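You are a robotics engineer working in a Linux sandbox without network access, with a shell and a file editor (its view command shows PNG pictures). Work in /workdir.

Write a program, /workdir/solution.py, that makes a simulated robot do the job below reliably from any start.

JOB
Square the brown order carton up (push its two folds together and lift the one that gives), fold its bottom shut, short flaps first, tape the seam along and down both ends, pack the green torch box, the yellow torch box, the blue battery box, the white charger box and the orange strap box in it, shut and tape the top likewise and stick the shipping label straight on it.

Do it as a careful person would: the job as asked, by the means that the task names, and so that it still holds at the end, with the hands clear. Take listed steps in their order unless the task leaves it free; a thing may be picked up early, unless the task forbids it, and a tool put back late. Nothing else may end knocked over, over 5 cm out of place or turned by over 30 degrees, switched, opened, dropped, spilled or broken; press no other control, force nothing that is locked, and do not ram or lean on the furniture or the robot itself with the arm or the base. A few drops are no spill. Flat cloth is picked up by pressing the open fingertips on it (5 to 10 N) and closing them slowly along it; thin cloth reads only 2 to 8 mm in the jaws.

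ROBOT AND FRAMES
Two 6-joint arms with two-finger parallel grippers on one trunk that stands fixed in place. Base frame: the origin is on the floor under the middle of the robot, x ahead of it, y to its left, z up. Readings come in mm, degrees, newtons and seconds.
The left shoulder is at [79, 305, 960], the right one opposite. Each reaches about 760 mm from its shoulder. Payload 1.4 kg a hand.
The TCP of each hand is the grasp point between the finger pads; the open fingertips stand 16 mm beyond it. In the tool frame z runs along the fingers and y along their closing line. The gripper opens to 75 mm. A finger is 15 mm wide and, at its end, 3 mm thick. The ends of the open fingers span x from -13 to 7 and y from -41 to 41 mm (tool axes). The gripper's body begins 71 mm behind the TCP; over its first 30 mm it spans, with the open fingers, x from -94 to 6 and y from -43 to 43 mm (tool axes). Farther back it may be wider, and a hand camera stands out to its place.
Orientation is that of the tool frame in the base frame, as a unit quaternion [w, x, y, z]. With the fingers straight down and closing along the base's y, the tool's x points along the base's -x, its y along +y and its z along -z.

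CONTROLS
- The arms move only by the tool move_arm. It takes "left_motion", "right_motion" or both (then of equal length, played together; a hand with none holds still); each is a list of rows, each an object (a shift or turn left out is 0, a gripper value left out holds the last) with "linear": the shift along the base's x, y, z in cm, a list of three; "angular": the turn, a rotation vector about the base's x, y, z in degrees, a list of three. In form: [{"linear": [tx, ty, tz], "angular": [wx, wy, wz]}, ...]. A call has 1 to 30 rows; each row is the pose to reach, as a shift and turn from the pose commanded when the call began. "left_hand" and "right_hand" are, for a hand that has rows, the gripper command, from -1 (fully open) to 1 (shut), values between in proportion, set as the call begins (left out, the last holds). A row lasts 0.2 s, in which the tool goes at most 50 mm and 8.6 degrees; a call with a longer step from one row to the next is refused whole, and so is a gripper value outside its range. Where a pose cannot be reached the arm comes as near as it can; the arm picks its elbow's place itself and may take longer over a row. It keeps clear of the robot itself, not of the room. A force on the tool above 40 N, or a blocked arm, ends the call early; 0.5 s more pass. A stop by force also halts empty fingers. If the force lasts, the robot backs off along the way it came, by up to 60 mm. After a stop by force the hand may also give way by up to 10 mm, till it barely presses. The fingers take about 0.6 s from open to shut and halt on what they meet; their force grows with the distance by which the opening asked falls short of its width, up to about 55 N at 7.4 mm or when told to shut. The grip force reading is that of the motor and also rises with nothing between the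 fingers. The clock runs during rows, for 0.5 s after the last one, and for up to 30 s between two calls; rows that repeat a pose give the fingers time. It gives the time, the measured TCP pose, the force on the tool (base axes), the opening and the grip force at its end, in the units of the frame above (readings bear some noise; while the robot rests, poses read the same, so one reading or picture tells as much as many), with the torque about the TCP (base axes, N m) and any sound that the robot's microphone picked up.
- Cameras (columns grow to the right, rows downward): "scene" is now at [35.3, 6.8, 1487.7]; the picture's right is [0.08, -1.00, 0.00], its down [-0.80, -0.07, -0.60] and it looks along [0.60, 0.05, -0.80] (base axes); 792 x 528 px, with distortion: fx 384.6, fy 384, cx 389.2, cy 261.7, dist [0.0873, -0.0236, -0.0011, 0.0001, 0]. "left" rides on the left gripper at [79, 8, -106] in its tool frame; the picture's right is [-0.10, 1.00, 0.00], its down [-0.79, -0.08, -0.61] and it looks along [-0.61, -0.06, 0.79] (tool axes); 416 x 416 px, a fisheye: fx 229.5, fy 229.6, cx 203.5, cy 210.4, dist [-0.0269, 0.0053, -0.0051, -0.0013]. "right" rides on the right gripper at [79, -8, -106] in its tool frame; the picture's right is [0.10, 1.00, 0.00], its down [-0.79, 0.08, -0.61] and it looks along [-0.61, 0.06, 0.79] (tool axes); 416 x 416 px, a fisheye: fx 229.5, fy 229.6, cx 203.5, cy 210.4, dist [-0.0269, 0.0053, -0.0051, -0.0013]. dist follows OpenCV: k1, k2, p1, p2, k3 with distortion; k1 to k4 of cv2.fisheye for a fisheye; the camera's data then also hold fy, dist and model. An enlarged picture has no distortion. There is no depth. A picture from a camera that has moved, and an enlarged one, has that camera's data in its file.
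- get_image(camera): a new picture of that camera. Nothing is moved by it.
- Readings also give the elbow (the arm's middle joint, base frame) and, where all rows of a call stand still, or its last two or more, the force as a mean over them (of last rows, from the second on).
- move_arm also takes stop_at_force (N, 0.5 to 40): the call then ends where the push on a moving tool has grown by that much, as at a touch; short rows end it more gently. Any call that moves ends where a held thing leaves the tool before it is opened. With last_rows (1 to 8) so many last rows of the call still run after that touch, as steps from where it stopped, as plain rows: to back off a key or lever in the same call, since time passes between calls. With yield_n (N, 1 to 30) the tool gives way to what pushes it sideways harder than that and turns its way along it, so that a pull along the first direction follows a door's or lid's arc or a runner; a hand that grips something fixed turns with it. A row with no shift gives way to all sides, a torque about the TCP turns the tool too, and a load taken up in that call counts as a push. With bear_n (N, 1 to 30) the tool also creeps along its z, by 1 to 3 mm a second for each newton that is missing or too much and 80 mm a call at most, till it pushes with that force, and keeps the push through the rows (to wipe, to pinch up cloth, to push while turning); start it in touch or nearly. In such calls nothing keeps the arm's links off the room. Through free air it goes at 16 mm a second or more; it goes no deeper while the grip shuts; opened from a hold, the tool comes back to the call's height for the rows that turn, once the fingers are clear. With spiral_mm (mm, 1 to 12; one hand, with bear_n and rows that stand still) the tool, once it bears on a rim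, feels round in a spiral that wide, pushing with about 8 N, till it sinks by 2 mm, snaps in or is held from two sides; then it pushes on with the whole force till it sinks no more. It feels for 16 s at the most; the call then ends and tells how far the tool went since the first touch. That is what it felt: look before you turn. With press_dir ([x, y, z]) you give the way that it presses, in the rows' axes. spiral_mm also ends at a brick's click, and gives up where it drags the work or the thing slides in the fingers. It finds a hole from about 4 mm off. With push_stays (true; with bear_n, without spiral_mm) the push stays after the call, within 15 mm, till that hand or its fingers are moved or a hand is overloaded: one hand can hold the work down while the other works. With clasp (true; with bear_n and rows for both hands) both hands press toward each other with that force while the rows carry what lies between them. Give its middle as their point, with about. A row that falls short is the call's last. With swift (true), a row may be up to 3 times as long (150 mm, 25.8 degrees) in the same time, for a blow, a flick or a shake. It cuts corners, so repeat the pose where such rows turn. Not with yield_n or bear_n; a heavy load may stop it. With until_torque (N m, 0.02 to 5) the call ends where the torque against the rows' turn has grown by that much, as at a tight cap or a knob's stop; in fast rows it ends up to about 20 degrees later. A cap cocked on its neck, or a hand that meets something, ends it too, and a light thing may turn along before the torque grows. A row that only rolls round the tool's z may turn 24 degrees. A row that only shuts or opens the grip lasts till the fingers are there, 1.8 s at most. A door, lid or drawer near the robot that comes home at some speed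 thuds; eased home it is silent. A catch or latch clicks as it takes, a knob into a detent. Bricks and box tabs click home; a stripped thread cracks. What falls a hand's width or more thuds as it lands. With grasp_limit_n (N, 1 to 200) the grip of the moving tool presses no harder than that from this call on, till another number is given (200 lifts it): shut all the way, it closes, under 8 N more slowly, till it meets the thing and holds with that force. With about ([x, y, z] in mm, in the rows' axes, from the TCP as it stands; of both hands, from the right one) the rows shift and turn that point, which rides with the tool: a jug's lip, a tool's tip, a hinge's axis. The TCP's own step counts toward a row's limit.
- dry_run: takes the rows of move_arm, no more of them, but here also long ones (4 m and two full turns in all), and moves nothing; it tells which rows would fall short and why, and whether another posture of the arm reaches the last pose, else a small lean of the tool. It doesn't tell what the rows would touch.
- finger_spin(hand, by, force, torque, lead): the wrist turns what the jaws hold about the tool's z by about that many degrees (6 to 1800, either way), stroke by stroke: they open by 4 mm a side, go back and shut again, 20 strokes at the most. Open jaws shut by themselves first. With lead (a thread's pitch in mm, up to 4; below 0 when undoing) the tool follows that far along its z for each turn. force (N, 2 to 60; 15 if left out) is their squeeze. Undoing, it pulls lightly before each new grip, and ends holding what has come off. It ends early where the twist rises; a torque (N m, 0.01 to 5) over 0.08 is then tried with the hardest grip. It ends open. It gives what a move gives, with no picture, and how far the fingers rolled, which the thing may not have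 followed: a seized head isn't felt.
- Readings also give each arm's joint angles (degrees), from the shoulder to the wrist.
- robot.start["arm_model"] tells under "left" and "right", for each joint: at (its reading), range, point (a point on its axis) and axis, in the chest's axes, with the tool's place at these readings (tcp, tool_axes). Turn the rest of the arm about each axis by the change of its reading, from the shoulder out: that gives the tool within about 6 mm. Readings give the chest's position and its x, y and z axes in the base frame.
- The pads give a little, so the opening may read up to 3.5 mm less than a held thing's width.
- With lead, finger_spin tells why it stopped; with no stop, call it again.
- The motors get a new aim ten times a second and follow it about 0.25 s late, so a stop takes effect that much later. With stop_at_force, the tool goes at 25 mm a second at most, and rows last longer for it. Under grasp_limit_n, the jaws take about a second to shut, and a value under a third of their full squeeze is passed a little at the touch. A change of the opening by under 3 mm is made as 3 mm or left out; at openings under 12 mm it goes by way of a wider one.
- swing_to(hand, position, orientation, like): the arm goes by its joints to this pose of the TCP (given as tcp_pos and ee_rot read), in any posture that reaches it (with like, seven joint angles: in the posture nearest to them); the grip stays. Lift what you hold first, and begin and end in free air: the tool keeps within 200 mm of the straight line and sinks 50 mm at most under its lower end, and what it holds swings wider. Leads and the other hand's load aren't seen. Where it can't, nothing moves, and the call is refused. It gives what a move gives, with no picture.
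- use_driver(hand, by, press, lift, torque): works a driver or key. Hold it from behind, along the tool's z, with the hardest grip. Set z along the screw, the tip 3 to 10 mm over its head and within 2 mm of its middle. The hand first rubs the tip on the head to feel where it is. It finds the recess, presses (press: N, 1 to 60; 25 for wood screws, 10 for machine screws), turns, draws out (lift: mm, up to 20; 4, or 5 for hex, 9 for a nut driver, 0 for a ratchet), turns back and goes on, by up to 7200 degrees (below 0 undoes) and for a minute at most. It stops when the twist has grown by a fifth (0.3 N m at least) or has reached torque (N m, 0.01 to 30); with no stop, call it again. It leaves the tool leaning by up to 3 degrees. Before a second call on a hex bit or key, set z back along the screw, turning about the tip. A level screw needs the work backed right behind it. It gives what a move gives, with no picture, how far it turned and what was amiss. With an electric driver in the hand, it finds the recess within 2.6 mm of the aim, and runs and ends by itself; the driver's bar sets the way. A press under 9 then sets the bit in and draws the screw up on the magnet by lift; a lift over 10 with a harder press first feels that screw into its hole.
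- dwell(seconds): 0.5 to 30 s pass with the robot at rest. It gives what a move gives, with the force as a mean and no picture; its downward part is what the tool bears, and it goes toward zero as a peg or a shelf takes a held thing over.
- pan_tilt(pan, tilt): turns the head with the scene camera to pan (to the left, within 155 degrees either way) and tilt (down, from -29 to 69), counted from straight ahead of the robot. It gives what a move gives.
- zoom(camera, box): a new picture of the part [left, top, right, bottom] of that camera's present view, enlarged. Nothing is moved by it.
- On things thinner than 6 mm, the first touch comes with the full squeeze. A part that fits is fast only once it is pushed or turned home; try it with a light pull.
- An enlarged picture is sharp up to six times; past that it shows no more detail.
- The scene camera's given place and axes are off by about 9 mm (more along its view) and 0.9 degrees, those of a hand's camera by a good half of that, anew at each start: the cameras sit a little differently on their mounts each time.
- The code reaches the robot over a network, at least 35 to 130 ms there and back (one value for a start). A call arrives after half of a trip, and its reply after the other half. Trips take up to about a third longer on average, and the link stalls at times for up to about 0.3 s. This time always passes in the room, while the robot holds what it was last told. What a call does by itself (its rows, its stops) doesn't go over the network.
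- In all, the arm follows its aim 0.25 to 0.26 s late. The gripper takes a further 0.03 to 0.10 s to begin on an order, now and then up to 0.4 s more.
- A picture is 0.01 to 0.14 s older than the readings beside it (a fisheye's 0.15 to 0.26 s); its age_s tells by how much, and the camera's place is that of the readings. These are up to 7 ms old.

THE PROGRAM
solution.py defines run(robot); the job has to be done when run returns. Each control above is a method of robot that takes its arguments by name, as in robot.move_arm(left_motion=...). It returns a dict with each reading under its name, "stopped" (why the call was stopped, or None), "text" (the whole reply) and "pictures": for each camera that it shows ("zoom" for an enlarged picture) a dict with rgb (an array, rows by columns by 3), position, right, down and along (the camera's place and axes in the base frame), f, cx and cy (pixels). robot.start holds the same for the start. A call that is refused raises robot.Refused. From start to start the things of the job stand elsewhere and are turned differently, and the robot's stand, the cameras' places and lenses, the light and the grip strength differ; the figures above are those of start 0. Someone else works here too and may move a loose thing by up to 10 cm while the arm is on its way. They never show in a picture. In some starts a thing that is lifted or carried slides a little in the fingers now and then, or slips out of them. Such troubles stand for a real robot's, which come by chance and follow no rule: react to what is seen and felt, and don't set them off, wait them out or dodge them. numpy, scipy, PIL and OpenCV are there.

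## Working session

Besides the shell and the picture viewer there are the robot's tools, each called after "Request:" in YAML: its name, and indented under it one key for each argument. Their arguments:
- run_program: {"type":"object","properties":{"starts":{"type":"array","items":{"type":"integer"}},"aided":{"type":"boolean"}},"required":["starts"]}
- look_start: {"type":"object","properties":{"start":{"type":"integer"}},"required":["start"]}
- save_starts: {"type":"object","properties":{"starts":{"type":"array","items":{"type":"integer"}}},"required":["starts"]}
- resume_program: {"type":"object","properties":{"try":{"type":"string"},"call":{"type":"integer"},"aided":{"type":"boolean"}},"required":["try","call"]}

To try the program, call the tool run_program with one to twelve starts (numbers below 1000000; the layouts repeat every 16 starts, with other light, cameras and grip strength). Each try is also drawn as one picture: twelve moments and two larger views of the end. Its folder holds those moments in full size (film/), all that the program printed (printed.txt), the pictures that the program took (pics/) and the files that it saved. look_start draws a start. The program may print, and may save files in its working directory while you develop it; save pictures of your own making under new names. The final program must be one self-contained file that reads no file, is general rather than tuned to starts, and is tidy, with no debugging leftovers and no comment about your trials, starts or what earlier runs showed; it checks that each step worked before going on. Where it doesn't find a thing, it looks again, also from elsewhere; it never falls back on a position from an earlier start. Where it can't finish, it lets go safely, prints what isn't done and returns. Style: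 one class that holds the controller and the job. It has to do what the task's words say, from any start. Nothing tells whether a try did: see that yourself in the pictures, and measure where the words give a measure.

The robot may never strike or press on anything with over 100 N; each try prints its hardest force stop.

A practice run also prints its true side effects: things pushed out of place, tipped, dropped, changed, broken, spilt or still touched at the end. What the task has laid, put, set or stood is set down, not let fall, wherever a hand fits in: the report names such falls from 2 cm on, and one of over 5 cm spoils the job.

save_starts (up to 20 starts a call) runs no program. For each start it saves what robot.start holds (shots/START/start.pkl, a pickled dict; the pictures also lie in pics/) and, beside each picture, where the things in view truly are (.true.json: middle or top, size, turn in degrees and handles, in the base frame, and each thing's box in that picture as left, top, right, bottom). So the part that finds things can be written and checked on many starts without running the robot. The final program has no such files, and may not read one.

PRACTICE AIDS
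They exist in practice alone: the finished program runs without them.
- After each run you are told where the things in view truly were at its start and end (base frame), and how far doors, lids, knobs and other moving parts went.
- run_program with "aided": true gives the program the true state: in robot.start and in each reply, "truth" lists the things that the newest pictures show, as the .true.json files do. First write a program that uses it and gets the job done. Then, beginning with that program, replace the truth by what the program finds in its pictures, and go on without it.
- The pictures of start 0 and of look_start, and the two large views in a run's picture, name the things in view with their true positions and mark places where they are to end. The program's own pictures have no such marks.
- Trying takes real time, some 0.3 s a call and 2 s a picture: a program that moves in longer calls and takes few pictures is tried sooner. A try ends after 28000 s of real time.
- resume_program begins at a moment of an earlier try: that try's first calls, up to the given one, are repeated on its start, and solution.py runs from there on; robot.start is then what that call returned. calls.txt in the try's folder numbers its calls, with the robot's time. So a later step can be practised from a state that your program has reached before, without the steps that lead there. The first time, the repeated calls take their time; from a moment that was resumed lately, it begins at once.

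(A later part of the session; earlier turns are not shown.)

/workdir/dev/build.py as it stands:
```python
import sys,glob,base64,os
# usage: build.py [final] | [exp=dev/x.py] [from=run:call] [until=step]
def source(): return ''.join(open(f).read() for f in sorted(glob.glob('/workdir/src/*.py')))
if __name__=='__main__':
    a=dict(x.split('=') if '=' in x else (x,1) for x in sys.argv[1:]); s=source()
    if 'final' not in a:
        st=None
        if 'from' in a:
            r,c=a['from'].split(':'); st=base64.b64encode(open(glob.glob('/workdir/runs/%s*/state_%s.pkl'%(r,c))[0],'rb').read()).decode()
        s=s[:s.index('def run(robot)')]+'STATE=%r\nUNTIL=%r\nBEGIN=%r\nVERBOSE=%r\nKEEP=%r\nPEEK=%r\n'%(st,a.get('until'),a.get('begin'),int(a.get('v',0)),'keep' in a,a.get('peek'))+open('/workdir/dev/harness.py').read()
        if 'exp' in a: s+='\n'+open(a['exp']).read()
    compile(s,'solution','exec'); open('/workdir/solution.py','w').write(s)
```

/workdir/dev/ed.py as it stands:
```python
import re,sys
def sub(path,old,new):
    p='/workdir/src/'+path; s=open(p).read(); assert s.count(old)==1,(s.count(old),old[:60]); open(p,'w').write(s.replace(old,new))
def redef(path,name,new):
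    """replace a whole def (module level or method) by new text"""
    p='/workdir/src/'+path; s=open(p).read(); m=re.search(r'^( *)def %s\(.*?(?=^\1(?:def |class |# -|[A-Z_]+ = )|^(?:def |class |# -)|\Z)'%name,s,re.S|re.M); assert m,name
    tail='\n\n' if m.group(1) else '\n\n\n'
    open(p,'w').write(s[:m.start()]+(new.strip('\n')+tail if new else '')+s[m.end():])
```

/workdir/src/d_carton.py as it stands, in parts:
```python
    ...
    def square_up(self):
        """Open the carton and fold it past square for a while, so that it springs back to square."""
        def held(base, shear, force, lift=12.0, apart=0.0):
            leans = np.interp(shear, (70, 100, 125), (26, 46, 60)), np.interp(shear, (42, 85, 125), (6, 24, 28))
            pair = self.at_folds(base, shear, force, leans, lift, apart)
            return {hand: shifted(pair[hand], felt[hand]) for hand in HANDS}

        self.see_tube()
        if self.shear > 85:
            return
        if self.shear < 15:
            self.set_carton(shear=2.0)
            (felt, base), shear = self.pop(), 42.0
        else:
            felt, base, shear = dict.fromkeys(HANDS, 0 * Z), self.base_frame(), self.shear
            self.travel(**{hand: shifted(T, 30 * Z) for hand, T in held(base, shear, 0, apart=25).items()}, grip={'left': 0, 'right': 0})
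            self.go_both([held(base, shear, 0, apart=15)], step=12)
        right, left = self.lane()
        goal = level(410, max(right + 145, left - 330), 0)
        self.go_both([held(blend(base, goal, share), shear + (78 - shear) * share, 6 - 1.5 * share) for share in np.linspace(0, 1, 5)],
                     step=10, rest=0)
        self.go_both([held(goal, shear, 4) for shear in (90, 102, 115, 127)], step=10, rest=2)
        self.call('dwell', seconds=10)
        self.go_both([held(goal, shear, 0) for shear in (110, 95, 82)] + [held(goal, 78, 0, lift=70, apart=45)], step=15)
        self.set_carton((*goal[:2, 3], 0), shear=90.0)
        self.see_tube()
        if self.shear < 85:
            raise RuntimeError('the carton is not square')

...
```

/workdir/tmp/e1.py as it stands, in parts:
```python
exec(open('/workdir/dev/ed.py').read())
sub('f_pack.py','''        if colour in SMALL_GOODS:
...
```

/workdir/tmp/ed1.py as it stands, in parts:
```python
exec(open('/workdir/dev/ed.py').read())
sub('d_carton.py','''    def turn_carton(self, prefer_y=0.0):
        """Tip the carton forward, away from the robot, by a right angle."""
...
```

Request:
run_program:
  starts: [1030,1014]
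  aided: true

```text
start 1030: the program ran to its end; ended at 123 s after 78 calls; force stops 0; side effects: none; picture: runs/169_start1030/film.png
truly, at the start (base frame, mm): green torch box middle [328.0, 423.0, 776.0], turned 72.0 degrees; brown order carton inside top [362.0, 75.0, 833.0], turned -77.0 degrees; yellow torch box middle [413.0, 395.0, 776.0], turned 72.0 degrees; blue battery box middle [474.0, 321.0, 759.0], turned 72.0 degrees; white charger box middle [506.0, 420.0, 765.0], turned 72.0 degrees; orange strap box middle [556.0, 349.0, 760.0], turned 72.0 degrees; shipping label middle [517.0, -468.0, 823.0], turned -93.0 degrees; packing tools board middle [456.0, -395.0, 744.0], turned -93.0 degrees; red tape gun middle [458.0, -309.0, 777.0], turned -3.0 degrees; label feeder middle [543.0, -469.0, 785.0], turned -93.0 degrees; order board middle [442.0, 386.0, 744.0], turned 72.0 degrees; brown order carton right bottom flap middle [364.0, -145.0, 745.0], turned to -0.0 degrees (shut 90.0, open 0.0); brown order carton left bottom flap middle [307.0, 99.0, 749.0], turned to 0.0 degrees (shut 90.0, open 0.0); brown order carton back bottom flap middle [352.0, -112.0, 752.0], turned to 0.0 degrees (shut 90.0, open 0.0); brown order carton left wall middle [395.0, 119.0, 749.0], turned to 2.0 degrees (shut 90.0, open 0.0); brown order carton left top flap middle [483.0, 139.0, 749.0], turned to 0.0 degrees (shut 90.0, open 0.0)
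truly, at the end (base frame, mm): brown order carton middle [421.0, -99.0, 742.0], turned -87.0 degrees; green torch box middle [328.0, 423.0, 776.0], turned 72.0 degrees; brown order carton inside top [379.0, -101.0, 833.0], turned -87.0 degrees; yellow torch box middle [413.0, 395.0, 776.0], turned 72.0 degrees; blue battery box middle [474.0, 321.0, 759.0], turned 72.0 degrees; white charger box middle [506.0, 420.0, 765.0], turned 72.0 degrees; orange strap box middle [556.0, 349.0, 760.0], turned 72.0 degrees; shipping label middle [517.0, -468.0, 823.0], turned -93.0 degrees; brown order carton left wall middle [416.0, 35.0, 833.0], turned to 94.1 degrees (shut 90.0, open 0.0); brown order carton left bottom flap middle [326.0, 31.0, 833.0], turned to -0.0 degrees (shut 90.0, open 0.0); brown order carton left top flap middle [505.0, 38.0, 833.0], turned to -0.0 degrees (shut 90.0, open 0.0); brown order carton right wall middle [427.0, -219.0, 834.0], turned to 94.1 degrees (shut 90.0, open 0.0); brown order carton right bottom flap middle [337.0, -223.0, 833.0], turned to -0.0 degrees (shut 90.0, open 0.0); brown order carton right top flap middle [517.0, -215.0, 833.0], turned to -0.0 degrees (shut 90.0, open 0.0); packing tools board middle [456.0, -395.0, 744.0], turned -93.0 degrees; brown order carton back wall middle [421.0, -86.0, 925.0], turned to 85.9 degrees (shut 90.0, open 0.0)
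truly, parts that move: brown order carton right bottom flap turns from 90 (shut) to 0 (open) degrees: -0 at the start, -0 to -0 on the way, -0 at the end; brown order carton left bottom flap turns from 90 (shut) to 0 (open) degrees: 0 at the start, 0 to 0 on the way, -0 at the end; brown order carton back bottom flap turns from 90 (shut) to 0 (open) degrees: 0 at the start, 0 to 0 on the way, -0 at the end; brown order carton left wall turns from 90 (shut) to 0 (open) degrees: 2 at the start, 2 to 135 on the way, 94.1 at the end; brown order carton left top flap turns from 90 (shut) to 0 (open) degrees: 0 at the start, 0 to 0 on the way, -0 at the end; brown order carton back wall turns from 90 (shut) to 0 (open) degrees: 178 at the start, 45 to 178 on the way, 85.9 at the end; brown order carton back top flap turns from 90 (shut) to 0 (open) degrees: 0 at the start, 0 to 0 on the way, 0 at the end; brown order carton front bottom flap turns from 90 (shut) to 0 (open) degrees: 0 at the start, 0 to 0.1 on the way, 0.1 at the end
The carton is packed, taped and labelled.
#76 END step 3 t=120 cpu=18

start 1014: the program ran to its end; ended at 196 s after 105 calls; force stops 1, the hardest at 40 N; side effects: none; picture: runs/169_start1014/film.png
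truly, at the start (base frame, mm): brown order carton middle [403.0, 85.0, 742.0], turned -77.0 degrees; green torch box middle [328.0, 423.0, 776.0], turned 72.0 degrees; brown order carton inside top [362.0, 75.0, 833.0], turned -77.0 degrees; yellow torch box middle [413.0, 395.0, 776.0], turned 72.0 degrees; blue battery box middle [474.0, 321.0, 759.0], turned 72.0 degrees; white charger box middle [506.0, 420.0, 765.0], turned 72.0 degrees; orange strap box middle [556.0, 349.0, 760.0], turned 72.0 degrees; shipping label middle [517.0, -468.0, 823.0], turned -93.0 degrees; brown order carton front bottom flap middle [312.0, 63.0, 742.0], turned to 0.0 degrees (shut 90.0, open 0.0); brown order carton left bottom flap middle [307.0, 99.0, 749.0], turned to 0.0 degrees (shut 90.0, open 0.0); brown order carton back bottom flap middle [352.0, -112.0, 752.0], turned to 0.0 degrees (shut 90.0, open 0.0); brown order carton left wall middle [395.0, 119.0, 749.0], turned to 2.0 degrees (shut 90.0, open 0.0); brown order carton back wall middle [444.0, -90.0, 752.0], turned to 178.0 degrees (shut 90.0, open 0.0); brown order carton front top flap middle [494.0, 106.0, 742.0], turned to 0.0 degrees (shut 90.0, open 0.0); brown order carton left top flap middle [483.0, 139.0, 749.0], turned to 0.0 degrees (shut 90.0, open 0.0); brown order carton back top flap middle [535.0, -69.0, 752.0], turned to 0.0 degrees (shut 90.0, open 0.0)
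truly, at the end (base frame, mm): brown order carton middle [416.0, -113.0, 742.0], turned -87.0 degrees; green torch box middle [328.0, 423.0, 776.0], turned 72.0 degrees; brown order carton inside top [374.0, -115.0, 833.0], turned -87.0 degrees; yellow torch box middle [413.0, 395.0, 776.0], turned 72.0 degrees; blue battery box middle [474.0, 321.0, 759.0], turned 72.0 degrees; white charger box middle [506.0, 420.0, 765.0], turned 72.0 degrees; orange strap box middle [556.0, 349.0, 760.0], turned 72.0 degrees; shipping label middle [517.0, -468.0, 823.0], turned -93.0 degrees; brown order carton left wall middle [410.0, 16.0, 834.0], turned to 91.2 degrees (shut 90.0, open 0.0); brown order carton right wall middle [422.0, -237.0, 834.0], turned to 91.2 degrees (shut 90.0, open 0.0); brown order carton left top flap middle [500.0, 20.0, 834.0], turned to 0.6 degrees (shut 90.0, open 0.0); brown order carton left bottom flap middle [320.0, 12.0, 834.0], turned to 0.0 degrees (shut 90.0, open 0.0); brown order carton right bottom flap middle [332.0, -242.0, 834.0], turned to -0.0 degrees (shut 90.0, open 0.0); brown order carton right top flap middle [512.0, -233.0, 834.0], turned to -0.0 degrees (shut 90.0, open 0.0); brown order carton back wall middle [416.0, -109.0, 925.0], turned to 88.8 degrees (shut 90.0, open 0.0); packing tools board middle [456.0, -395.0, 744.0], turned -93.0 degrees
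truly, parts that move: brown order carton front bottom flap turns from 90 (shut) to 0 (open) degrees: 0 at the start, 0 to 0.2 on the way, 0.2 at the end; brown order carton left bottom flap turns from 90 (shut) to 0 (open) degrees: 0 at the start, 0 to 0 on the way, 0 at the end; brown order carton back bottom flap turns from 90 (shut) to 0 (open) degrees: 0 at the start, 0 to 0 on the way, 0 at the end; brown order carton left wall turns from 90 (shut) to 0 (open) degrees: 2 at the start, 2 to 133.8 on the way, 91.2 at the end; brown order carton back wall turns from 90 (shut) to 0 (open) degrees: 178 at the start, 46.2 to 178 on the way, 88.8 at the end; brown order carton front top flap turns from 90 (shut) to 0 (open) degrees: 0 at the start, 0 to 0.6 on the way, 0.6 at the end; brown order carton left top flap turns from 90 (shut) to 0 (open) degrees: 0 at the start, 0 to 0.6 on the way, 0.6 at the end; brown order carton back top flap turns from 90 (shut) to 0 (open) degrees: 0 at the start, 0 to 0 on the way, 0 at the end
#73 ! square_up:1258<succeeds:2294 ['stopped in row 13 (left hand): the force on the tool passed its limit at 40 N (the readings are from after the stop); the commanded pose is now the measured one']
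#75 Trouble ('stopped in row 13 (left hand): the force on the tool passed its limit at 40 N (the readings are from after the stop); the commanded pose is now the measured one') square_up:1258
Trouble in trying to square the carton up: stopped in row 13 (left hand): the force on the tool passed its limit at 40 N (the readings are from after the stop); the commanded pose is now the measured one
#89 Trouble ('the carton is not square') square_up:1264
Trouble in trying to square the carton up: the carton is not square
The carton is packed, taped and labelled.
#103 END step 3 t=192 cpu=21
```

```bash
cd /workdir; python3 - <<'E'
exec(open('dev/ed.py').read())
sub('d_carton.py',"for shear in (90, 102, 115, 127)], step=10, rest=2)","for shear in (90, 102, 115, 127)], step=6, rest=2)")
E
python3 dev/build.py final; python3 tmp/lint.py; cp solution.py bak/final_170.py; cp -r src bak/src_170; wc -l solution.py
```

```text
unused def __init__
2313 lines; longest 155
2312 solution.py
```

Request:
run_program:
  starts: [2000,2001,2002,2003,2004,2005,2006,2007,2008,2009,2010,2011]

```text
start 2000: the program ran to its end; ended at 2190 s after 1061 calls; force stops 0; side effects: none; picture: runs/170_start2000/film.png
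truly, at the start (base frame, mm): green torch box middle [663.0, 458.0, 776.0], turned -79.0 degrees; brown order carton inside top [474.0, 136.0, 833.0], turned -100.0 degrees; yellow torch box middle [574.0, 441.0, 776.0], turned -79.0 degrees; blue battery box middle [486.0, 476.0, 759.0], turned -79.0 degrees; white charger box middle [506.0, 374.0, 765.0], turned -79.0 degrees; orange strap box middle [427.0, 412.0, 760.0], turned -79.0 degrees; shipping label middle [631.0, -421.0, 823.0], turned -92.0 degrees; brown order carton back bottom flap middle [393.0, -33.0, 752.0], turned to 0.0 degrees (shut 90.0, open 0.0); brown order carton right bottom flap middle [391.0, -68.0, 745.0], turned to -0.0 degrees (shut 90.0, open 0.0); brown order carton back wall middle [485.0, -49.0, 752.0], turned to 178.0 degrees (shut 90.0, open 0.0); brown order carton front bottom flap middle [423.0, 144.0, 742.0], turned to 0.0 degrees (shut 90.0, open 0.0); brown order carton left bottom flap middle [433.0, 178.0, 749.0], turned to 0.0 degrees (shut 90.0, open 0.0); brown order carton left wall middle [522.0, 163.0, 749.0], turned to 2.0 degrees (shut 90.0, open 0.0); brown order carton back top flap middle [578.0, -65.0, 752.0], turned to 0.0 degrees (shut 90.0, open 0.0); brown order carton front top flap middle [608.0, 113.0, 742.0], turned to 0.0 degrees (shut 90.0, open 0.0); brown order carton left top flap middle [610.0, 148.0, 749.0], turned to 0.0 degrees (shut 90.0, open 0.0)
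truly, at the end (base frame, mm): brown order carton middle [555.0, 22.0, 790.0], turned -79.0 degrees; green torch box middle [526.0, 11.0, 775.0], turned 100.0 degrees; brown order carton inside top [464.0, 5.0, 748.0], turned -79.0 degrees; yellow torch box middle [406.0, -18.0, 775.0], turned 101.0 degrees; blue battery box middle [472.0, -39.0, 758.0], turned 100.0 degrees; white charger box middle [457.0, 48.0, 764.0], turned 100.0 degrees; orange strap box middle [472.0, -42.0, 781.0], turned 101.0 degrees; shipping label middle [421.0, -3.0, 840.0], turned 9.0 degrees
truly, parts that move: brown order carton back bottom flap turns from 90 (shut) to 0 (open) degrees: 0 at the start, -15.2 to 90.3 on the way, 90 at the end; brown order carton right bottom flap turns from 90 (shut) to 0 (open) degrees: -0 at the start, -0 to 107.6 on the way, 89.7 at the end; brown order carton back wall turns from 90 (shut) to 0 (open) degrees: 178 at the start, 45 to 178 on the way, 89.5 at the end; brown order carton front bottom flap turns from 90 (shut) to 0 (open) degrees: 0 at the start, -12.3 to 90.3 on the way, 90 at the end; brown order carton left bottom flap turns from 90 (shut) to 0 (open) degrees: 0 at the start, 0 to 102.9 on the way, 89.7 at the end; brown order carton left wall turns from 90 (shut) to 0 (open) degrees: 2 at the start, 2 to 135 on the way, 90.5 at the end; brown order carton back top flap turns from 90 (shut) to 0 (open) degrees: 0 at the start, -12.2 to 90.3 on the way, 90.3 at the end; brown order carton front top flap turns from 90 (shut) to 0 (open) degrees: 0 at the start, -13.9 to 90.3 on the way, 89.8 at the end
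Trouble in trying to pack the yellow box: stopped in row 26 (left hand): the held thing left the tool; the commanded pose is now the measured one
Trouble in trying to pack the white box: the white box could not be taken
Trouble in trying to pack the white box: the white box could not be taken
Trouble in trying to pack the white box: the white box could not be taken
The carton is packed, taped and labelled.

start 2001: the program ran to its end; ended at 771 s after 518 calls; force stops 0; side effects: none; picture: runs/170_start2001/film.png
truly, at the start (base frame, mm): brown order carton middle [391.0, 179.0, 742.0], turned -83.0 degrees; green torch box middle [487.0, 437.0, 776.0], turned 117.0 degrees; brown order carton inside top [349.0, 174.0, 833.0], turned -83.0 degrees; yellow torch box middle [568.0, 477.0, 776.0], turned 117.0 degrees; blue battery box middle [662.0, 467.0, 759.0], turned 117.0 degrees; white charger box middle [616.0, 560.0, 765.0], turned 117.0 degrees; orange strap box middle [702.0, 544.0, 760.0], turned 117.0 degrees; shipping label middle [542.0, -360.0, 823.0], turned -85.0 degrees; brown order carton back bottom flap middle [321.0, -12.0, 752.0], turned to 0.0 degrees (shut 90.0, open 0.0); brown order carton back wall middle [414.0, 1.0, 752.0], turned to 178.0 degrees (shut 90.0, open 0.0); brown order carton front bottom flap middle [298.0, 167.0, 742.0], turned to 0.0 degrees (shut 90.0, open 0.0); brown order carton left bottom flap middle [297.0, 202.0, 749.0], turned to 0.0 degrees (shut 90.0, open 0.0); brown order carton back top flap middle [507.0, 13.0, 752.0], turned to 0.0 degrees (shut 90.0, open 0.0); brown order carton left wall middle [387.0, 214.0, 749.0], turned to 2.0 degrees (shut 90.0, open 0.0);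 red tape gun middle [462.0, -212.0, 777.0], turned 5.0 degrees; brown order carton left top flap middle [476.0, 225.0, 749.0], turned to 0.0 degrees (shut 90.0, open 0.0)
truly, at the end (base frame, mm): brown order carton middle [465.0, 82.0, 790.0], turned -91.0 degrees; green torch box middle [434.0, 64.0, 775.0], turned 90.0 degrees; brown order carton inside top [373.0, 83.0, 748.0], turned -91.0 degrees; yellow torch box middle [311.0, 86.0, 776.0], turned -91.0 degrees; blue battery box middle [531.0, 149.0, 751.0], turned 3.0 degrees; white charger box middle [616.0, 560.0, 765.0], turned 117.0 degrees; orange strap box middle [702.0, 544.0, 760.0], turned 117.0 degrees; shipping label middle [542.0, -360.0, 823.0], turned -85.0 degrees; red tape gun middle [390.0, -362.0, 777.0], turned -96.0 degrees
truly, parts that move: brown order carton back bottom flap turns from 90 (shut) to 0 (open) degrees: 0 at the start, -15.1 to 90.3 on the way, 89.9 at the end; brown order carton back wall turns from 90 (shut) to 0 (open) degrees: 178 at the start, 45 to 178 on the way, 88.4 at the end; brown order carton front bottom flap turns from 90 (shut) to 0 (open) degrees: 0 at the start, -12.1 to 90.3 on the way, 90 at the end; brown order carton left bottom flap turns from 90 (shut) to 0 (open) degrees: 0 at the start, 0 to 104.6 on the way, 89.7 at the end; brown order carton back top flap turns from 90 (shut) to 0 (open) degrees: 0 at the start, -3.3 to 2.4 on the way, -1.4 at the end; brown order carton left wall turns from 90 (shut) to 0 (open) degrees: 2 at the start, 2 to 135 on the way, 91.6 at the end; brown order carton left top flap turns from 90 (shut) to 0 (open) degrees: 0 at the start, 0 to 0 on the way, -0 at the end; brown order carton front top flap turns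 from 90 (shut) to 0 (open) degrees: 0 at the start, -0.1 to 1.9 on the way, 0.6 at the end
Trouble in trying to pack the blue box: stopped in row 27 (left hand): the held thing left the tool; the commanded pose is now the measured one
Trouble in trying to pack the blue box: the blue box is not to be seen
Trouble in trying to pack the blue box: the blue box is not to be seen
Trouble in trying to pack the blue box: the blue box is not to be seen
Not done: pack the blue box; pack the white box; pack the orange box; fold the top shut; tape the top; put the tape gun back; lay the label on the carton; rub the label down

start 2002: the program ran to its end; ended at 1481 s after 720 calls; force stops 0; side effects: none; picture: runs/170_start2002/film.png
truly, at the start (base frame, mm): green torch box middle [382.0, 493.0, 776.0], turned 100.0 degrees; brown order carton inside top [408.0, 226.0, 833.0], turned -80.0 degrees; yellow torch box middle [471.0, 509.0, 776.0], turned 100.0 degrees; blue battery box middle [559.0, 472.0, 759.0], turned 100.0 degrees; white charger box middle [540.0, 575.0, 765.0], turned 100.0 degrees; orange strap box middle [618.0, 536.0, 760.0], turned 100.0 degrees; shipping label middle [568.0, -322.0, 823.0], turned -95.0 degrees; brown order carton back bottom flap middle [388.0, 40.0, 752.0], turned to 0.0 degrees (shut 90.0, open 0.0); brown order carton back wall middle [480.0, 56.0, 752.0], turned to 178.0 degrees (shut 90.0, open 0.0); brown order carton front bottom flap middle [357.0, 217.0, 742.0], turned to 0.0 degrees (shut 90.0, open 0.0); brown order carton left bottom flap middle [355.0, 252.0, 749.0], turned to 0.0 degrees (shut 90.0, open 0.0); brown order carton left wall middle [443.0, 268.0, 749.0], turned to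 2.0 degrees (shut 90.0, open 0.0); brown order carton back top flap middle [573.0, 72.0, 752.0], turned to 0.0 degrees (shut 90.0, open 0.0); red tape gun middle [515.0, -161.0, 777.0], turned -5.0 degrees; brown order carton front top flap middle [542.0, 249.0, 742.0], turned to 0.0 degrees (shut 90.0, open 0.0); order board middle [500.0, 515.0, 744.0], turned 100.0 degrees
truly, at the end (base frame, mm): brown order carton middle [519.0, 83.0, 790.0], turned -86.0 degrees; green torch box middle [489.0, 80.0, 775.0], turned 94.0 degrees; brown order carton inside top [428.0, 77.0, 748.0], turned -86.0 degrees; yellow torch box middle [366.0, 77.0, 775.0], turned 94.0 degrees; blue battery box middle [431.0, 32.0, 758.0], turned 94.0 degrees; white charger box middle [423.0, 124.0, 764.0], turned 94.0 degrees; orange strap box middle [429.0, 30.0, 781.0], turned 96.0 degrees; shipping label middle [384.0, 74.0, 840.0], turned 8.0 degrees
truly, parts that move: brown order carton back bottom flap turns from 90 (shut) to 0 (open) degrees: 0 at the start, -13.9 to 90.3 on the way, 90 at the end; brown order carton back wall turns from 90 (shut) to 0 (open) degrees: 178 at the start, 45 to 178 on the way, 90.1 at the end; brown order carton front bottom flap turns from 90 (shut) to 0 (open) degrees: 0 at the start, -12.9 to 90.3 on the way, 90 at the end; brown order carton left bottom flap turns from 90 (shut) to 0 (open) degrees: 0 at the start, 0 to 104.6 on the way, 89.7 at the end; brown order carton left wall turns from 90 (shut) to 0 (open) degrees: 2 at the start, 2 to 135 on the way, 89.9 at the end; brown order carton back top flap turns from 90 (shut) to 0 (open) degrees: 0 at the start, -11.2 to 90.3 on the way, 90 at the end; brown order carton front top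 flap turns from 90 (shut) to 0 (open) degrees: 0 at the start, -14.5 to 90.3 on the way, 90.3 at the end; brown order carton left top flap turns from 90 (shut) to 0 (open) degrees: 0 at the start, 0 to 98.2 on the way, 90 at the end
Trouble in trying to rub the label down: the label is not straight
Trouble in trying to rub the label down: the label is not straight
Trouble in trying to rub the label down: the label is not straight
Trouble in trying to rub the label down: the label is not straight
Not done: rub the label down

start 2003: the program ran to its end; ended at 1156 s after 588 calls; force stops 0; side effects: none; picture: runs/170_start2003/film.png
truly, at the start (base frame, mm): green torch box middle [641.0, 411.0, 776.0], turned -104.0 degrees; brown order carton inside top [487.0, 130.0, 833.0], turned -90.0 degrees; yellow torch box middle [554.0, 433.0, 776.0], turned -104.0 degrees; blue battery box middle [489.0, 503.0, 759.0], turned -104.0 degrees; white charger box middle [464.0, 402.0, 765.0], turned -104.0 degrees; orange strap box middle [409.0, 469.0, 760.0], turned -104.0 degrees; shipping label middle [625.0, -410.0, 823.0], turned -90.0 degrees; brown order carton back bottom flap middle [436.0, -50.0, 752.0], turned to 0.0 degrees (shut 90.0, open 0.0); brown order carton right bottom flap middle [440.0, -85.0, 745.0], turned to -0.0 degrees (shut 90.0, open 0.0); brown order carton front bottom flap middle [436.0, 130.0, 742.0], turned to 0.0 degrees (shut 90.0, open 0.0); brown order carton left bottom flap middle [440.0, 165.0, 749.0], turned to 0.0 degrees (shut 90.0, open 0.0); brown order carton back wall middle [529.0, -50.0, 752.0], turned to 178.0 degrees (shut 90.0, open 0.0); brown order carton left wall middle [529.0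, 165.0, 749.0], turned to 2.0 degrees (shut 90.0, open 0.0); brown order carton back top flap middle [623.0, -50.0, 752.0], turned to 0.0 degrees (shut 90.0, open 0.0); order board middle [525.0, 440.0, 744.0], turned -104.0 degrees; brown order carton front top flap middle [623.0, 130.0, 742.0], turned to 0.0 degrees (shut 90.0, open 0.0)
truly, at the end (base frame, mm): brown order carton middle [537.0, 10.0, 790.0], turned -87.0 degrees; green torch box middle [506.0, 21.0, 775.0], turned -87.0 degrees; brown order carton inside top [445.0, 6.0, 748.0], turned -87.0 degrees; yellow torch box middle [384.0, -14.0, 775.0], turned 93.0 degrees; blue battery box middle [450.0, -50.0, 758.0], turned 92.0 degrees; white charger box middle [445.0, 36.0, 764.0], turned 89.0 degrees; orange strap box middle [451.0, -53.0, 781.0], turned 94.0 degrees; shipping label middle [405.0, 2.0, 840.0], turned 2.0 degrees
truly, parts that move: brown order carton back bottom flap turns from 90 (shut) to 0 (open) degrees: 0 at the start, -15.5 to 90.3 on the way, 90 at the end; brown order carton right bottom flap turns from 90 (shut) to 0 (open) degrees: -0 at the start, -0 to 113.4 on the way, 89.7 at the end; brown order carton front bottom flap turns from 90 (shut) to 0 (open) degrees: 0 at the start, -12.9 to 90.3 on the way, 90 at the end; brown order carton left bottom flap turns from 90 (shut) to 0 (open) degrees: 0 at the start, 0 to 101.5 on the way, 89.7 at the end; brown order carton back wall turns from 90 (shut) to 0 (open) degrees: 178 at the start, 45 to 178 on the way, 90.8 at the end; brown order carton left wall turns from 90 (shut) to 0 (open) degrees: 2 at the start, 2 to 135 on the way, 89.2 at the end; brown order carton back top flap turns from 90 (shut) to 0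 (open) degrees: 0 at the start, -12.5 to 90.3 on the way, 90.3 at the end; brown order carton front top flap turns from 90 (shut) to 0 (open) degrees: 0 at the start, -13.4 to 90.3 on the way, 89.9 at the end
The carton is packed, taped and labelled.

start 2004: the program ran to its end; ended at 1261 s after 618 calls; force stops 0; side effects: none; picture: runs/170_start2004/film.png
truly, at the start (base frame, mm): green torch box middle [758.0, 443.0, 776.0], turned -66.0 degrees; brown order carton inside top [467.0, 76.0, 833.0], turned -86.0 degrees; yellow torch box middle [676.0, 406.0, 776.0], turned -66.0 degrees; blue battery box middle [582.0, 420.0, 759.0], turned -66.0 degrees; white charger box middle [625.0, 325.0, 765.0], turned -66.0 degrees; orange strap box middle [539.0, 344.0, 760.0], turned -66.0 degrees; shipping label middle [552.0, -481.0, 823.0], turned -97.0 degrees; brown order carton back bottom flap middle [430.0, -108.0, 752.0], turned to 0.0 degrees (shut 90.0, open 0.0); brown order carton front bottom flap middle [416.0, 71.0, 742.0], turned to 0.0 degrees (shut 90.0, open 0.0); brown order carton left bottom flap middle [417.0, 107.0, 749.0], turned to 0.0 degrees (shut 90.0, open 0.0); brown order carton back wall middle [523.0, -101.0, 752.0], turned to 178.0 degrees (shut 90.0, open 0.0); brown order carton left wall middle [507.0, 114.0, 749.0], turned to 2.0 degrees (shut 90.0, open 0.0); brown order carton back top flap middle [617.0, -93.0, 752.0], turned to 0.0 degrees (shut 90.0, open 0.0); red tape gun middle [504.0, -318.0, 777.0], turned -7.0 degrees; brown order carton front top flap middle [603.0, 86.0, 742.0], turned to 0.0 degrees (shut 90.0, open 0.0); brown order carton left top flap middle [596.0, 121.0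, 749.0], turned to 0.0 degrees (shut 90.0, open 0.0)
truly, at the end (base frame, mm): brown order carton middle [543.0, 5.0, 790.0], turned -88.0 degrees; brown order carton inside top [451.0, 2.0, 748.0], turned -88.0 degrees; yellow torch box middle [389.0, -2.0, 775.0], turned 92.0 degrees; blue battery box middle [451.0, -43.0, 758.0], turned 89.0 degrees; white charger box middle [451.0, 48.0, 764.0], turned 92.0 degrees; orange strap box middle [453.0, -43.0, 781.0], turned 90.0 degrees; shipping label middle [409.0, 1.0, 840.0], turned 1.0 degrees
truly, parts that move: brown order carton back bottom flap turns from 90 (shut) to 0 (open) degrees: 0 at the start, -14.7 to 90.3 on the way, 90 at the end; brown order carton front bottom flap turns from 90 (shut) to 0 (open) degrees: 0 at the start, -13.6 to 90.3 on the way, 90 at the end; brown order carton left bottom flap turns from 90 (shut) to 0 (open) degrees: 0 at the start, 0 to 107.9 on the way, 89.7 at the end; brown order carton back wall turns from 90 (shut) to 0 (open) degrees: 178 at the start, 45 to 178 on the way, 90.4 at the end; brown order carton left wall turns from 90 (shut) to 0 (open) degrees: 2 at the start, 2 to 135 on the way, 89.6 at the end; brown order carton back top flap turns from 90 (shut) to 0 (open) degrees: 0 at the start, -13.3 to 90.3 on the way, 90.1 at the end; brown order carton front top flap turns from 90 (shut) to 0 (open) degrees: 0 at the start, -14.9 to 90.3 on the way, 90.3 at the end; brown order carton left top flap turns from 90 (shut) to 0 (open) degrees: 0 at the start, 0 to 101.7 on the way, 90 at the end
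The carton is packed, taped and labelled.

start 2005: the program ran to its end; ended at 1251 s after 609 calls; force stops 0; side effects: none; picture: runs/170_start2005/film.png
truly, at the start (base frame, mm): brown order carton middle [440.0, 131.0, 742.0], turned -71.0 degrees; green torch box middle [596.0, 436.0, 776.0], turned -94.0 degrees; brown order carton inside top [400.0, 117.0, 833.0], turned -71.0 degrees; yellow torch box middle [506.0, 443.0, 776.0], turned -94.0 degrees; blue battery box middle [430.0, 500.0, 759.0], turned -94.0 degrees; white charger box middle [423.0, 396.0, 765.0], turned -94.0 degrees; orange strap box middle [357.0, 453.0, 760.0], turned -94.0 degrees; shipping label middle [575.0, -410.0, 823.0], turned -90.0 degrees; brown order carton front bottom flap middle [351.0, 101.0, 742.0], turned to 0.0 degrees (shut 90.0, open 0.0); brown order carton left bottom flap middle [344.0, 136.0, 749.0], turned to 0.0 degrees (shut 90.0, open 0.0); brown order carton back bottom flap middle [408.0, -70.0, 752.0], turned to 0.0 degrees (shut 90.0, open 0.0); brown order carton left wall middle [429.0, 164.0, 749.0], turned to 2.0 degrees (shut 90.0, open 0.0); brown order carton back wall middle [497.0, -40.0, 752.0], turned to 178.0 degrees (shut 90.0, open 0.0); brown order carton front top flap middle [529.0, 161.0, 742.0], turned to 0.0 degrees (shut 90.0, open 0.0); brown order carton left top flap middle [514.0, 193.0, 749.0], turned to 0.0 degrees (shut 90.0, open 0.0); brown order carton back top flap middle [586.0, -10.0, 752.0], turned to 0.0 degrees (shut 90.0, open 0.0)
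truly, at the end (base frame, mm): brown order carton middle [543.0, 4.0, 790.0], turned -90.0 degrees; green torch box middle [513.0, -12.0, 775.0], turned -90.0 degrees; brown order carton inside top [451.0, 4.0, 748.0], turned -90.0 degrees; yellow torch box middle [389.0, -1.0, 775.0], turned 90.0 degrees; blue battery box middle [453.0, -50.0, 758.0], turned 90.0 degrees; orange strap box middle [452.0, -49.0, 781.0], turned 90.0 degrees; shipping label middle [408.0, 3.0, 840.0], turned 1.0 degrees
truly, parts that move: brown order carton front bottom flap turns from 90 (shut) to 0 (open) degrees: 0 at the start, -12 to 90.3 on the way, 90 at the end; brown order carton left bottom flap turns from 90 (shut) to 0 (open) degrees: 0 at the start, 0 to 103 on the way, 89.7 at the end; brown order carton back bottom flap turns from 90 (shut) to 0 (open) degrees: 0 at the start, -15.2 to 90.3 on the way, 90 at the end; brown order carton left wall turns from 90 (shut) to 0 (open) degrees: 2 at the start, 2 to 135 on the way, 88.8 at the end; brown order carton back wall turns from 90 (shut) to 0 (open) degrees: 178 at the start, 45 to 178 on the way, 91.2 at the end; brown order carton front top flap turns from 90 (shut) to 0 (open) degrees: 0 at the start, -15.3 to 90.3 on the way, 89.8 at the end; brown order carton left top flap turns from 90 (shut) to 0 (open) degrees: 0 at the start, 0 to 101.3 on the way, 90 at the end; brown order carton back top flap turns from 90 (shut) to 0 (open) degrees: 0 at the start, -12.6 to 90.3 on the way, 90.3 at the end
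Trouble in trying to pack the green box: stopped in row 5 (left hand): the held thing left the tool; the commanded pose is now the measured one
The carton is packed, taped and labelled.

start 2006: the program ran to its end; ended at 1293 s after 648 calls; force stops 1, the hardest at 40 N; side effects: none; picture: runs/170_start2006/film.png
truly, at the start (base frame, mm): brown order carton middle [403.0, 85.0, 742.0], turned -77.0 degrees; green torch box middle [328.0, 423.0, 776.0], turned 72.0 degrees; brown order carton inside top [362.0, 75.0, 833.0], turned -77.0 degrees; yellow torch box middle [413.0, 395.0, 776.0], turned 72.0 degrees; blue battery box middle [474.0, 321.0, 759.0], turned 72.0 degrees; white charger box middle [506.0, 420.0, 765.0], turned 72.0 degrees; orange strap box middle [556.0, 349.0, 760.0], turned 72.0 degrees; shipping label middle [517.0, -468.0, 823.0], turned -93.0 degrees; packing tools board middle [456.0, -395.0, 744.0], turned -93.0 degrees; red tape gun middle [458.0, -309.0, 777.0], turned -3.0 degrees; label feeder middle [543.0, -469.0, 785.0], turned -93.0 degrees; brown order carton back bottom flap middle [352.0, -112.0, 752.0], turned to 0.0 degrees (shut 90.0, open 0.0); brown order carton back wall middle [444.0, -90.0, 752.0], turned to 178.0 degrees (shut 90.0, open 0.0); order board middle [442.0, 386.0, 744.0], turned 72.0 degrees; brown order carton back top flap middle [535.0, -69.0, 752.0], turned to 0.0 degrees (shut 90.0, open 0.0)
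truly, at the end (base frame, mm): brown order carton middle [527.0, -2.0, 790.0], turned -89.0 degrees; green torch box middle [497.0, -3.0, 775.0], turned -89.0 degrees; brown order carton inside top [435.0, -3.0, 748.0], turned -89.0 degrees; yellow torch box middle [374.0, -7.0, 775.0], turned -90.0 degrees; blue battery box middle [436.0, -40.0, 758.0], turned 91.0 degrees; white charger box middle [436.0, 41.0, 764.0], turned -90.0 degrees; orange strap box middle [437.0, -38.0, 781.0], turned 91.0 degrees; shipping label middle [395.0, -4.0, 840.0], turned 1.0 degrees
truly, parts that move: brown order carton back bottom flap turns from 90 (shut) to 0 (open) degrees: 0 at the start, -14 to 90.3 on the way, 90 at the end; brown order carton back wall turns from 90 (shut) to 0 (open) degrees: 178 at the start, 45.1 to 178 on the way, 89.6 at the end; brown order carton back top flap turns from 90 (shut) to 0 (open) degrees: 0 at the start, -12.3 to 90.3 on the way, 90.1 at the end; brown order carton front bottom flap turns from 90 (shut) to 0 (open) degrees: 0 at the start, -12.8 to 90.3 on the way, 90 at the end; brown order carton left bottom flap turns from 90 (shut) to 0 (open) degrees: 0 at the start, 0 to 106.5 on the way, 89.7 at the end; brown order carton left wall turns from 90 (shut) to 0 (open) degrees: 2 at the start, 2 to 134.9 on the way, 90.4 at the end; brown order carton left top flap turns from 90 (shut) to 0 (open) degrees: 0 at the start, 0 to 106.4 on the way, 90 at the end; brown order carton front top flap turns from 90 (shut) to 0 (open) degrees: 0 at the start, -14.4 to 90.3 on the way, 90.3 at the end
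Trouble in trying to square the carton up: stopped in row 19 (left hand): the force on the tool passed its limit at 40 N (the readings are from after the stop); the commanded pose is now the measured one
Trouble in trying to square the carton up: the carton is not square
Trouble in trying to stand it bottom up: the carton is not to be seen
The carton is packed, taped and labelled.

start 2007: the program ran to its end; ended at 1345 s after 670 calls; force stops 0; side effects: none; picture: runs/170_start2007/film.png
truly, at the start (base frame, mm): green torch box middle [537.0, 411.0, 776.0], turned 97.0 degrees; brown order carton inside top [394.0, 126.0, 833.0], turned -81.0 degrees; yellow torch box middle [626.0, 421.0, 776.0], turned 97.0 degrees; blue battery box middle [712.0, 379.0, 759.0], turned 97.0 degrees; white charger box middle [699.0, 483.0, 765.0], turned 97.0 degrees; orange strap box middle [775.0, 439.0, 760.0], turned 97.0 degrees; shipping label middle [559.0, -421.0, 823.0], turned -95.0 degrees; brown order carton back bottom flap middle [372.0, -60.0, 752.0], turned to 0.0 degrees (shut 90.0, open 0.0); brown order carton front bottom flap middle [343.0, 118.0, 742.0], turned to 0.0 degrees (shut 90.0, open 0.0); brown order carton left bottom flap middle [342.0, 153.0, 749.0], turned to 0.0 degrees (shut 90.0, open 0.0); brown order carton back wall middle [464.0, -45.0, 752.0], turned to 178.0 degrees (shut 90.0, open 0.0); brown order carton left wall middle [431.0, 167.0, 749.0], turned to 2.0 degrees (shut 90.0, open 0.0); brown order carton back top flap middle [557.0, -31.0, 752.0], turned to 0.0 degrees (shut 90.0, open 0.0); brown order carton front top flap middle [529.0, 147.0, 742.0], turned to 0.0 degrees (shut 90.0,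 open 0.0); brown order carton left top flap middle [519.0, 181.0, 749.0], turned to 0.0 degrees (shut 90.0, open 0.0); red tape gun middle [507.0, -261.0, 777.0], turned -5.0 degrees
truly, at the end (base frame, mm): brown order carton middle [534.0, 4.0, 790.0], turned -95.0 degrees; green torch box middle [503.0, -6.0, 775.0], turned 85.0 degrees; brown order carton inside top [443.0, 12.0, 748.0], turned -95.0 degrees; yellow torch box middle [380.0, 6.0, 775.0], turned 85.0 degrees; blue battery box middle [438.0, -44.0, 758.0], turned 86.0 degrees; orange strap box middle [437.0, -46.0, 781.0], turned 86.0 degrees; shipping label middle [402.0, 11.0, 840.0], turned -3.0 degrees
truly, parts that move: brown order carton back bottom flap turns from 90 (shut) to 0 (open) degrees: 0 at the start, -16.1 to 90.3 on the way, 90 at the end; brown order carton front bottom flap turns from 90 (shut) to 0 (open) degrees: 0 at the start, -12.9 to 90.3 on the way, 90 at the end; brown order carton left bottom flap turns from 90 (shut) to 0 (open) degrees: 0 at the start, 0 to 102.7 on the way, 89.7 at the end; brown order carton back wall turns from 90 (shut) to 0 (open) degrees: 178 at the start, 45 to 178 on the way, 90.2 at the end; brown order carton left wall turns from 90 (shut) to 0 (open) degrees: 2 at the start, 2 to 135 on the way, 89.8 at the end; brown order carton back top flap turns from 90 (shut) to 0 (open) degrees: 0 at the start, -13.3 to 90.3 on the way, 90.3 at the end; brown order carton front top flap turns from 90 (shut) to 0 (open) degrees: 0 at the start, -15 to 90.3 on the way, 89.8 at the end; brown order carton left top flap turns from 90 (shut) to 0 (open) degrees: 0 at the start, 0 to 101.5 on the way, 90 at the end
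Trouble in trying to pack the yellow box: stopped in row 4 (left hand): the held thing left the tool; the commanded pose is now the measured one
The carton is packed, taped and labelled.

start 2008: the program ran to its end; ended at 1328 s after 698 calls; force stops 0; side effects: none; picture: runs/170_start2008/film.png
truly, at the start (base frame, mm): green torch box middle [645.0, 503.0, 776.0], turned -95.0 degrees; brown order carton inside top [377.0, 236.0, 833.0], turned -95.0 degrees; yellow torch box middle [555.0, 511.0, 776.0], turned -95.0 degrees; blue battery box middle [480.0, 570.0, 759.0], turned -95.0 degrees; white charger box middle [471.0, 467.0, 765.0], turned -95.0 degrees; orange strap box middle [405.0, 525.0, 760.0], turned -95.0 degrees; shipping label middle [470.0, -363.0, 823.0], turned -90.0 degrees; brown order carton back bottom flap middle [310.0, 61.0, 752.0], turned to 0.0 degrees (shut 90.0, open 0.0); brown order carton back wall middle [404.0, 53.0, 752.0], turned to 178.0 degrees (shut 90.0, open 0.0); brown order carton back top flap middle [497.0, 45.0, 752.0], turned to 0.0 degrees (shut 90.0, open 0.0); brown order carton front bottom flap middle [326.0, 240.0, 742.0], turned to 0.0 degrees (shut 90.0, open 0.0); red tape gun middle [403.0, -208.0, 777.0], turned 0.0 degrees; brown order carton left bottom flap middle [333.0, 275.0, 749.0], turned to 0.0 degrees (shut 90.0, open 0.0); brown order carton left wall middle [422.0, 267.0, 749.0], turned to 2.0 degrees (shut 90.0, open 0.0); brown order carton front top flap middle [513.0, 224.0, 742.0], turned to 0.0 degrees (shut 90.0, open 0.0); brown order carton left top flap middle [512.0, 259.0, 749.0], turned to 0.0 degrees (shut 90.0, open 0.0)
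truly, at the end (base frame, mm): brown order carton middle [479.0, 68.0, 790.0], turned -89.0 degrees; green torch box middle [262.0, 386.0, 768.0], turned -136.0 degrees; brown order carton inside top [387.0, 66.0, 748.0], turned -89.0 degrees; yellow torch box middle [282.0, 485.0, 768.0], turned -136.0 degrees; blue battery box middle [319.0, 588.0, 751.0], turned -136.0 degrees; white charger box middle [211.0, 482.0, 757.0], turned -136.0 degrees; orange strap box middle [257.0, 551.0, 752.0], turned -82.0 degrees; shipping label middle [470.0, -363.0, 823.0], turned -90.0 degrees; red tape gun middle [320.0, -356.0, 777.0], turned -97.0 degrees
truly, parts that move: brown order carton back bottom flap turns from 90 (shut) to 0 (open) degrees: 0 at the start, -16.8 to 90.3 on the way, 89.9 at the end; brown order carton back wall turns from 90 (shut) to 0 (open) degrees: 178 at the start, 45 to 178 on the way, 89.5 at the end; brown order carton back top flap turns from 90 (shut) to 0 (open) degrees: 0 at the start, 0 to 9.3 on the way, 1.2 at the end; brown order carton front bottom flap turns from 90 (shut) to 0 (open) degrees: 0 at the start, -12.7 to 90.3 on the way, 90.1 at the end; brown order carton left bottom flap turns from 90 (shut) to 0 (open) degrees: 0 at the start, 0 to 102.1 on the way, 89.8 at the end; brown order carton left wall turns from 90 (shut) to 0 (open) degrees: 2 at the start, 2 to 135 on the way, 90.5 at the end; brown order carton front top flap turns from 90 (shut) to 0 (open) degrees: 0 at the start, -1.1 to 2.2 on the way, 0.9 at the end; brown order carton left top flap turns from 90 (shut) to 0 (open) degrees: 0 at the start, 0 to 0.1 on the way, 0.1 at the end
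Trouble in trying to pack the green box: an arm cannot go where it should
Trouble in trying to pack the green box: an arm cannot go where it should
Trouble in trying to pack the green box: the green box could not be taken
Trouble in trying to pack the green box: the green box could not be taken
Not done: pack the green box; pack the yellow box; pack the blue box; pack the white box; pack the orange box; fold the top shut; tape the top; put the tape gun back; lay the label on the carton; rub the label down

start 2009: the program ran to its end; ended at 1155 s after 582 calls; force stops 0; side effects: none; picture: runs/170_start2009/film.png
truly, at the start (base frame, mm): brown order carton middle [399.0, 126.0, 742.0], turned -87.0 degrees; green torch box middle [551.0, 374.0, 776.0], turned -129.0 degrees; brown order carton inside top [357.0, 124.0, 833.0], turned -87.0 degrees; yellow torch box middle [480.0, 430.0, 776.0], turned -129.0 degrees; blue battery box middle [450.0, 521.0, 759.0], turned -129.0 degrees; white charger box middle [385.0, 439.0, 765.0], turned -129.0 degrees; orange strap box middle [363.0, 524.0, 760.0], turned -129.0 degrees; shipping label middle [488.0, -412.0, 823.0], turned -83.0 degrees; brown order carton back bottom flap middle [314.0, -58.0, 752.0], turned to 0.0 degrees (shut 90.0, open 0.0); brown order carton front bottom flap middle [305.0, 122.0, 742.0], turned to 0.0 degrees (shut 90.0, open 0.0); brown order carton back wall middle [407.0, -54.0, 752.0], turned to 178.0 degrees (shut 90.0, open 0.0); brown order carton left bottom flap middle [308.0, 157.0, 749.0], turned to 0.0 degrees (shut 90.0, open 0.0); brown order carton left wall middle [397.0, 161.0, 749.0], turned to 2.0 degrees (shut 90.0, open 0.0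); brown order carton back top flap middle [501.0, -49.0, 752.0], turned to 0.0 degrees (shut 90.0, open 0.0); brown order carton front top flap middle [493.0, 130.0, 742.0], turned to 0.0 degrees (shut 90.0, open 0.0); brown order carton left top flap middle [487.0, 165.0, 749.0], turned to 0.0 degrees (shut 90.0, open 0.0)
truly, at the end (base frame, mm): brown order carton middle [536.0, 4.0, 790.0], turned -92.0 degrees; green torch box middle [505.0, -15.0, 775.0], turned 88.0 degrees; brown order carton inside top [444.0, 7.0, 748.0], turned -92.0 degrees; yellow torch box middle [382.0, 1.0, 775.0], turned 88.0 degrees; blue battery box middle [445.0, -43.0, 758.0], turned 89.0 degrees; white charger box middle [448.0, 46.0, 764.0], turned 84.0 degrees; orange strap box middle [445.0, -44.0, 781.0], turned 89.0 degrees; shipping label middle [403.0, 4.0, 840.0], turned 0.0 degrees
truly, parts that move: brown order carton back bottom flap turns from 90 (shut) to 0 (open) degrees: 0 at the start, -15.2 to 90.3 on the way, 90 at the end; brown order carton front bottom flap turns from 90 (shut) to 0 (open) degrees: 0 at the start, -12.7 to 90.3 on the way, 90 at the end; brown order carton back wall turns from 90 (shut) to 0 (open) degrees: 178 at the start, 45 to 178 on the way, 91.6 at the end; brown order carton left bottom flap turns from 90 (shut) to 0 (open) degrees: 0 at the start, 0 to 102.5 on the way, 89.7 at the end; brown order carton left wall turns from 90 (shut) to 0 (open) degrees: 2 at the start, 2 to 135 on the way, 88.4 at the end; brown order carton back top flap turns from 90 (shut) to 0 (open) degrees: 0 at the start, -12.6 to 90.3 on the way, 90 at the end; brown order carton front top flap turns from 90 (shut) to 0 (open) degrees: 0 at the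 start, -15.3 to 90.3 on the way, 90.3 at the end; brown order carton left top flap turns from 90 (shut) to 0 (open) degrees: 0 at the start, 0 to 101 on the way, 90 at the end
The carton is packed, taped and labelled.

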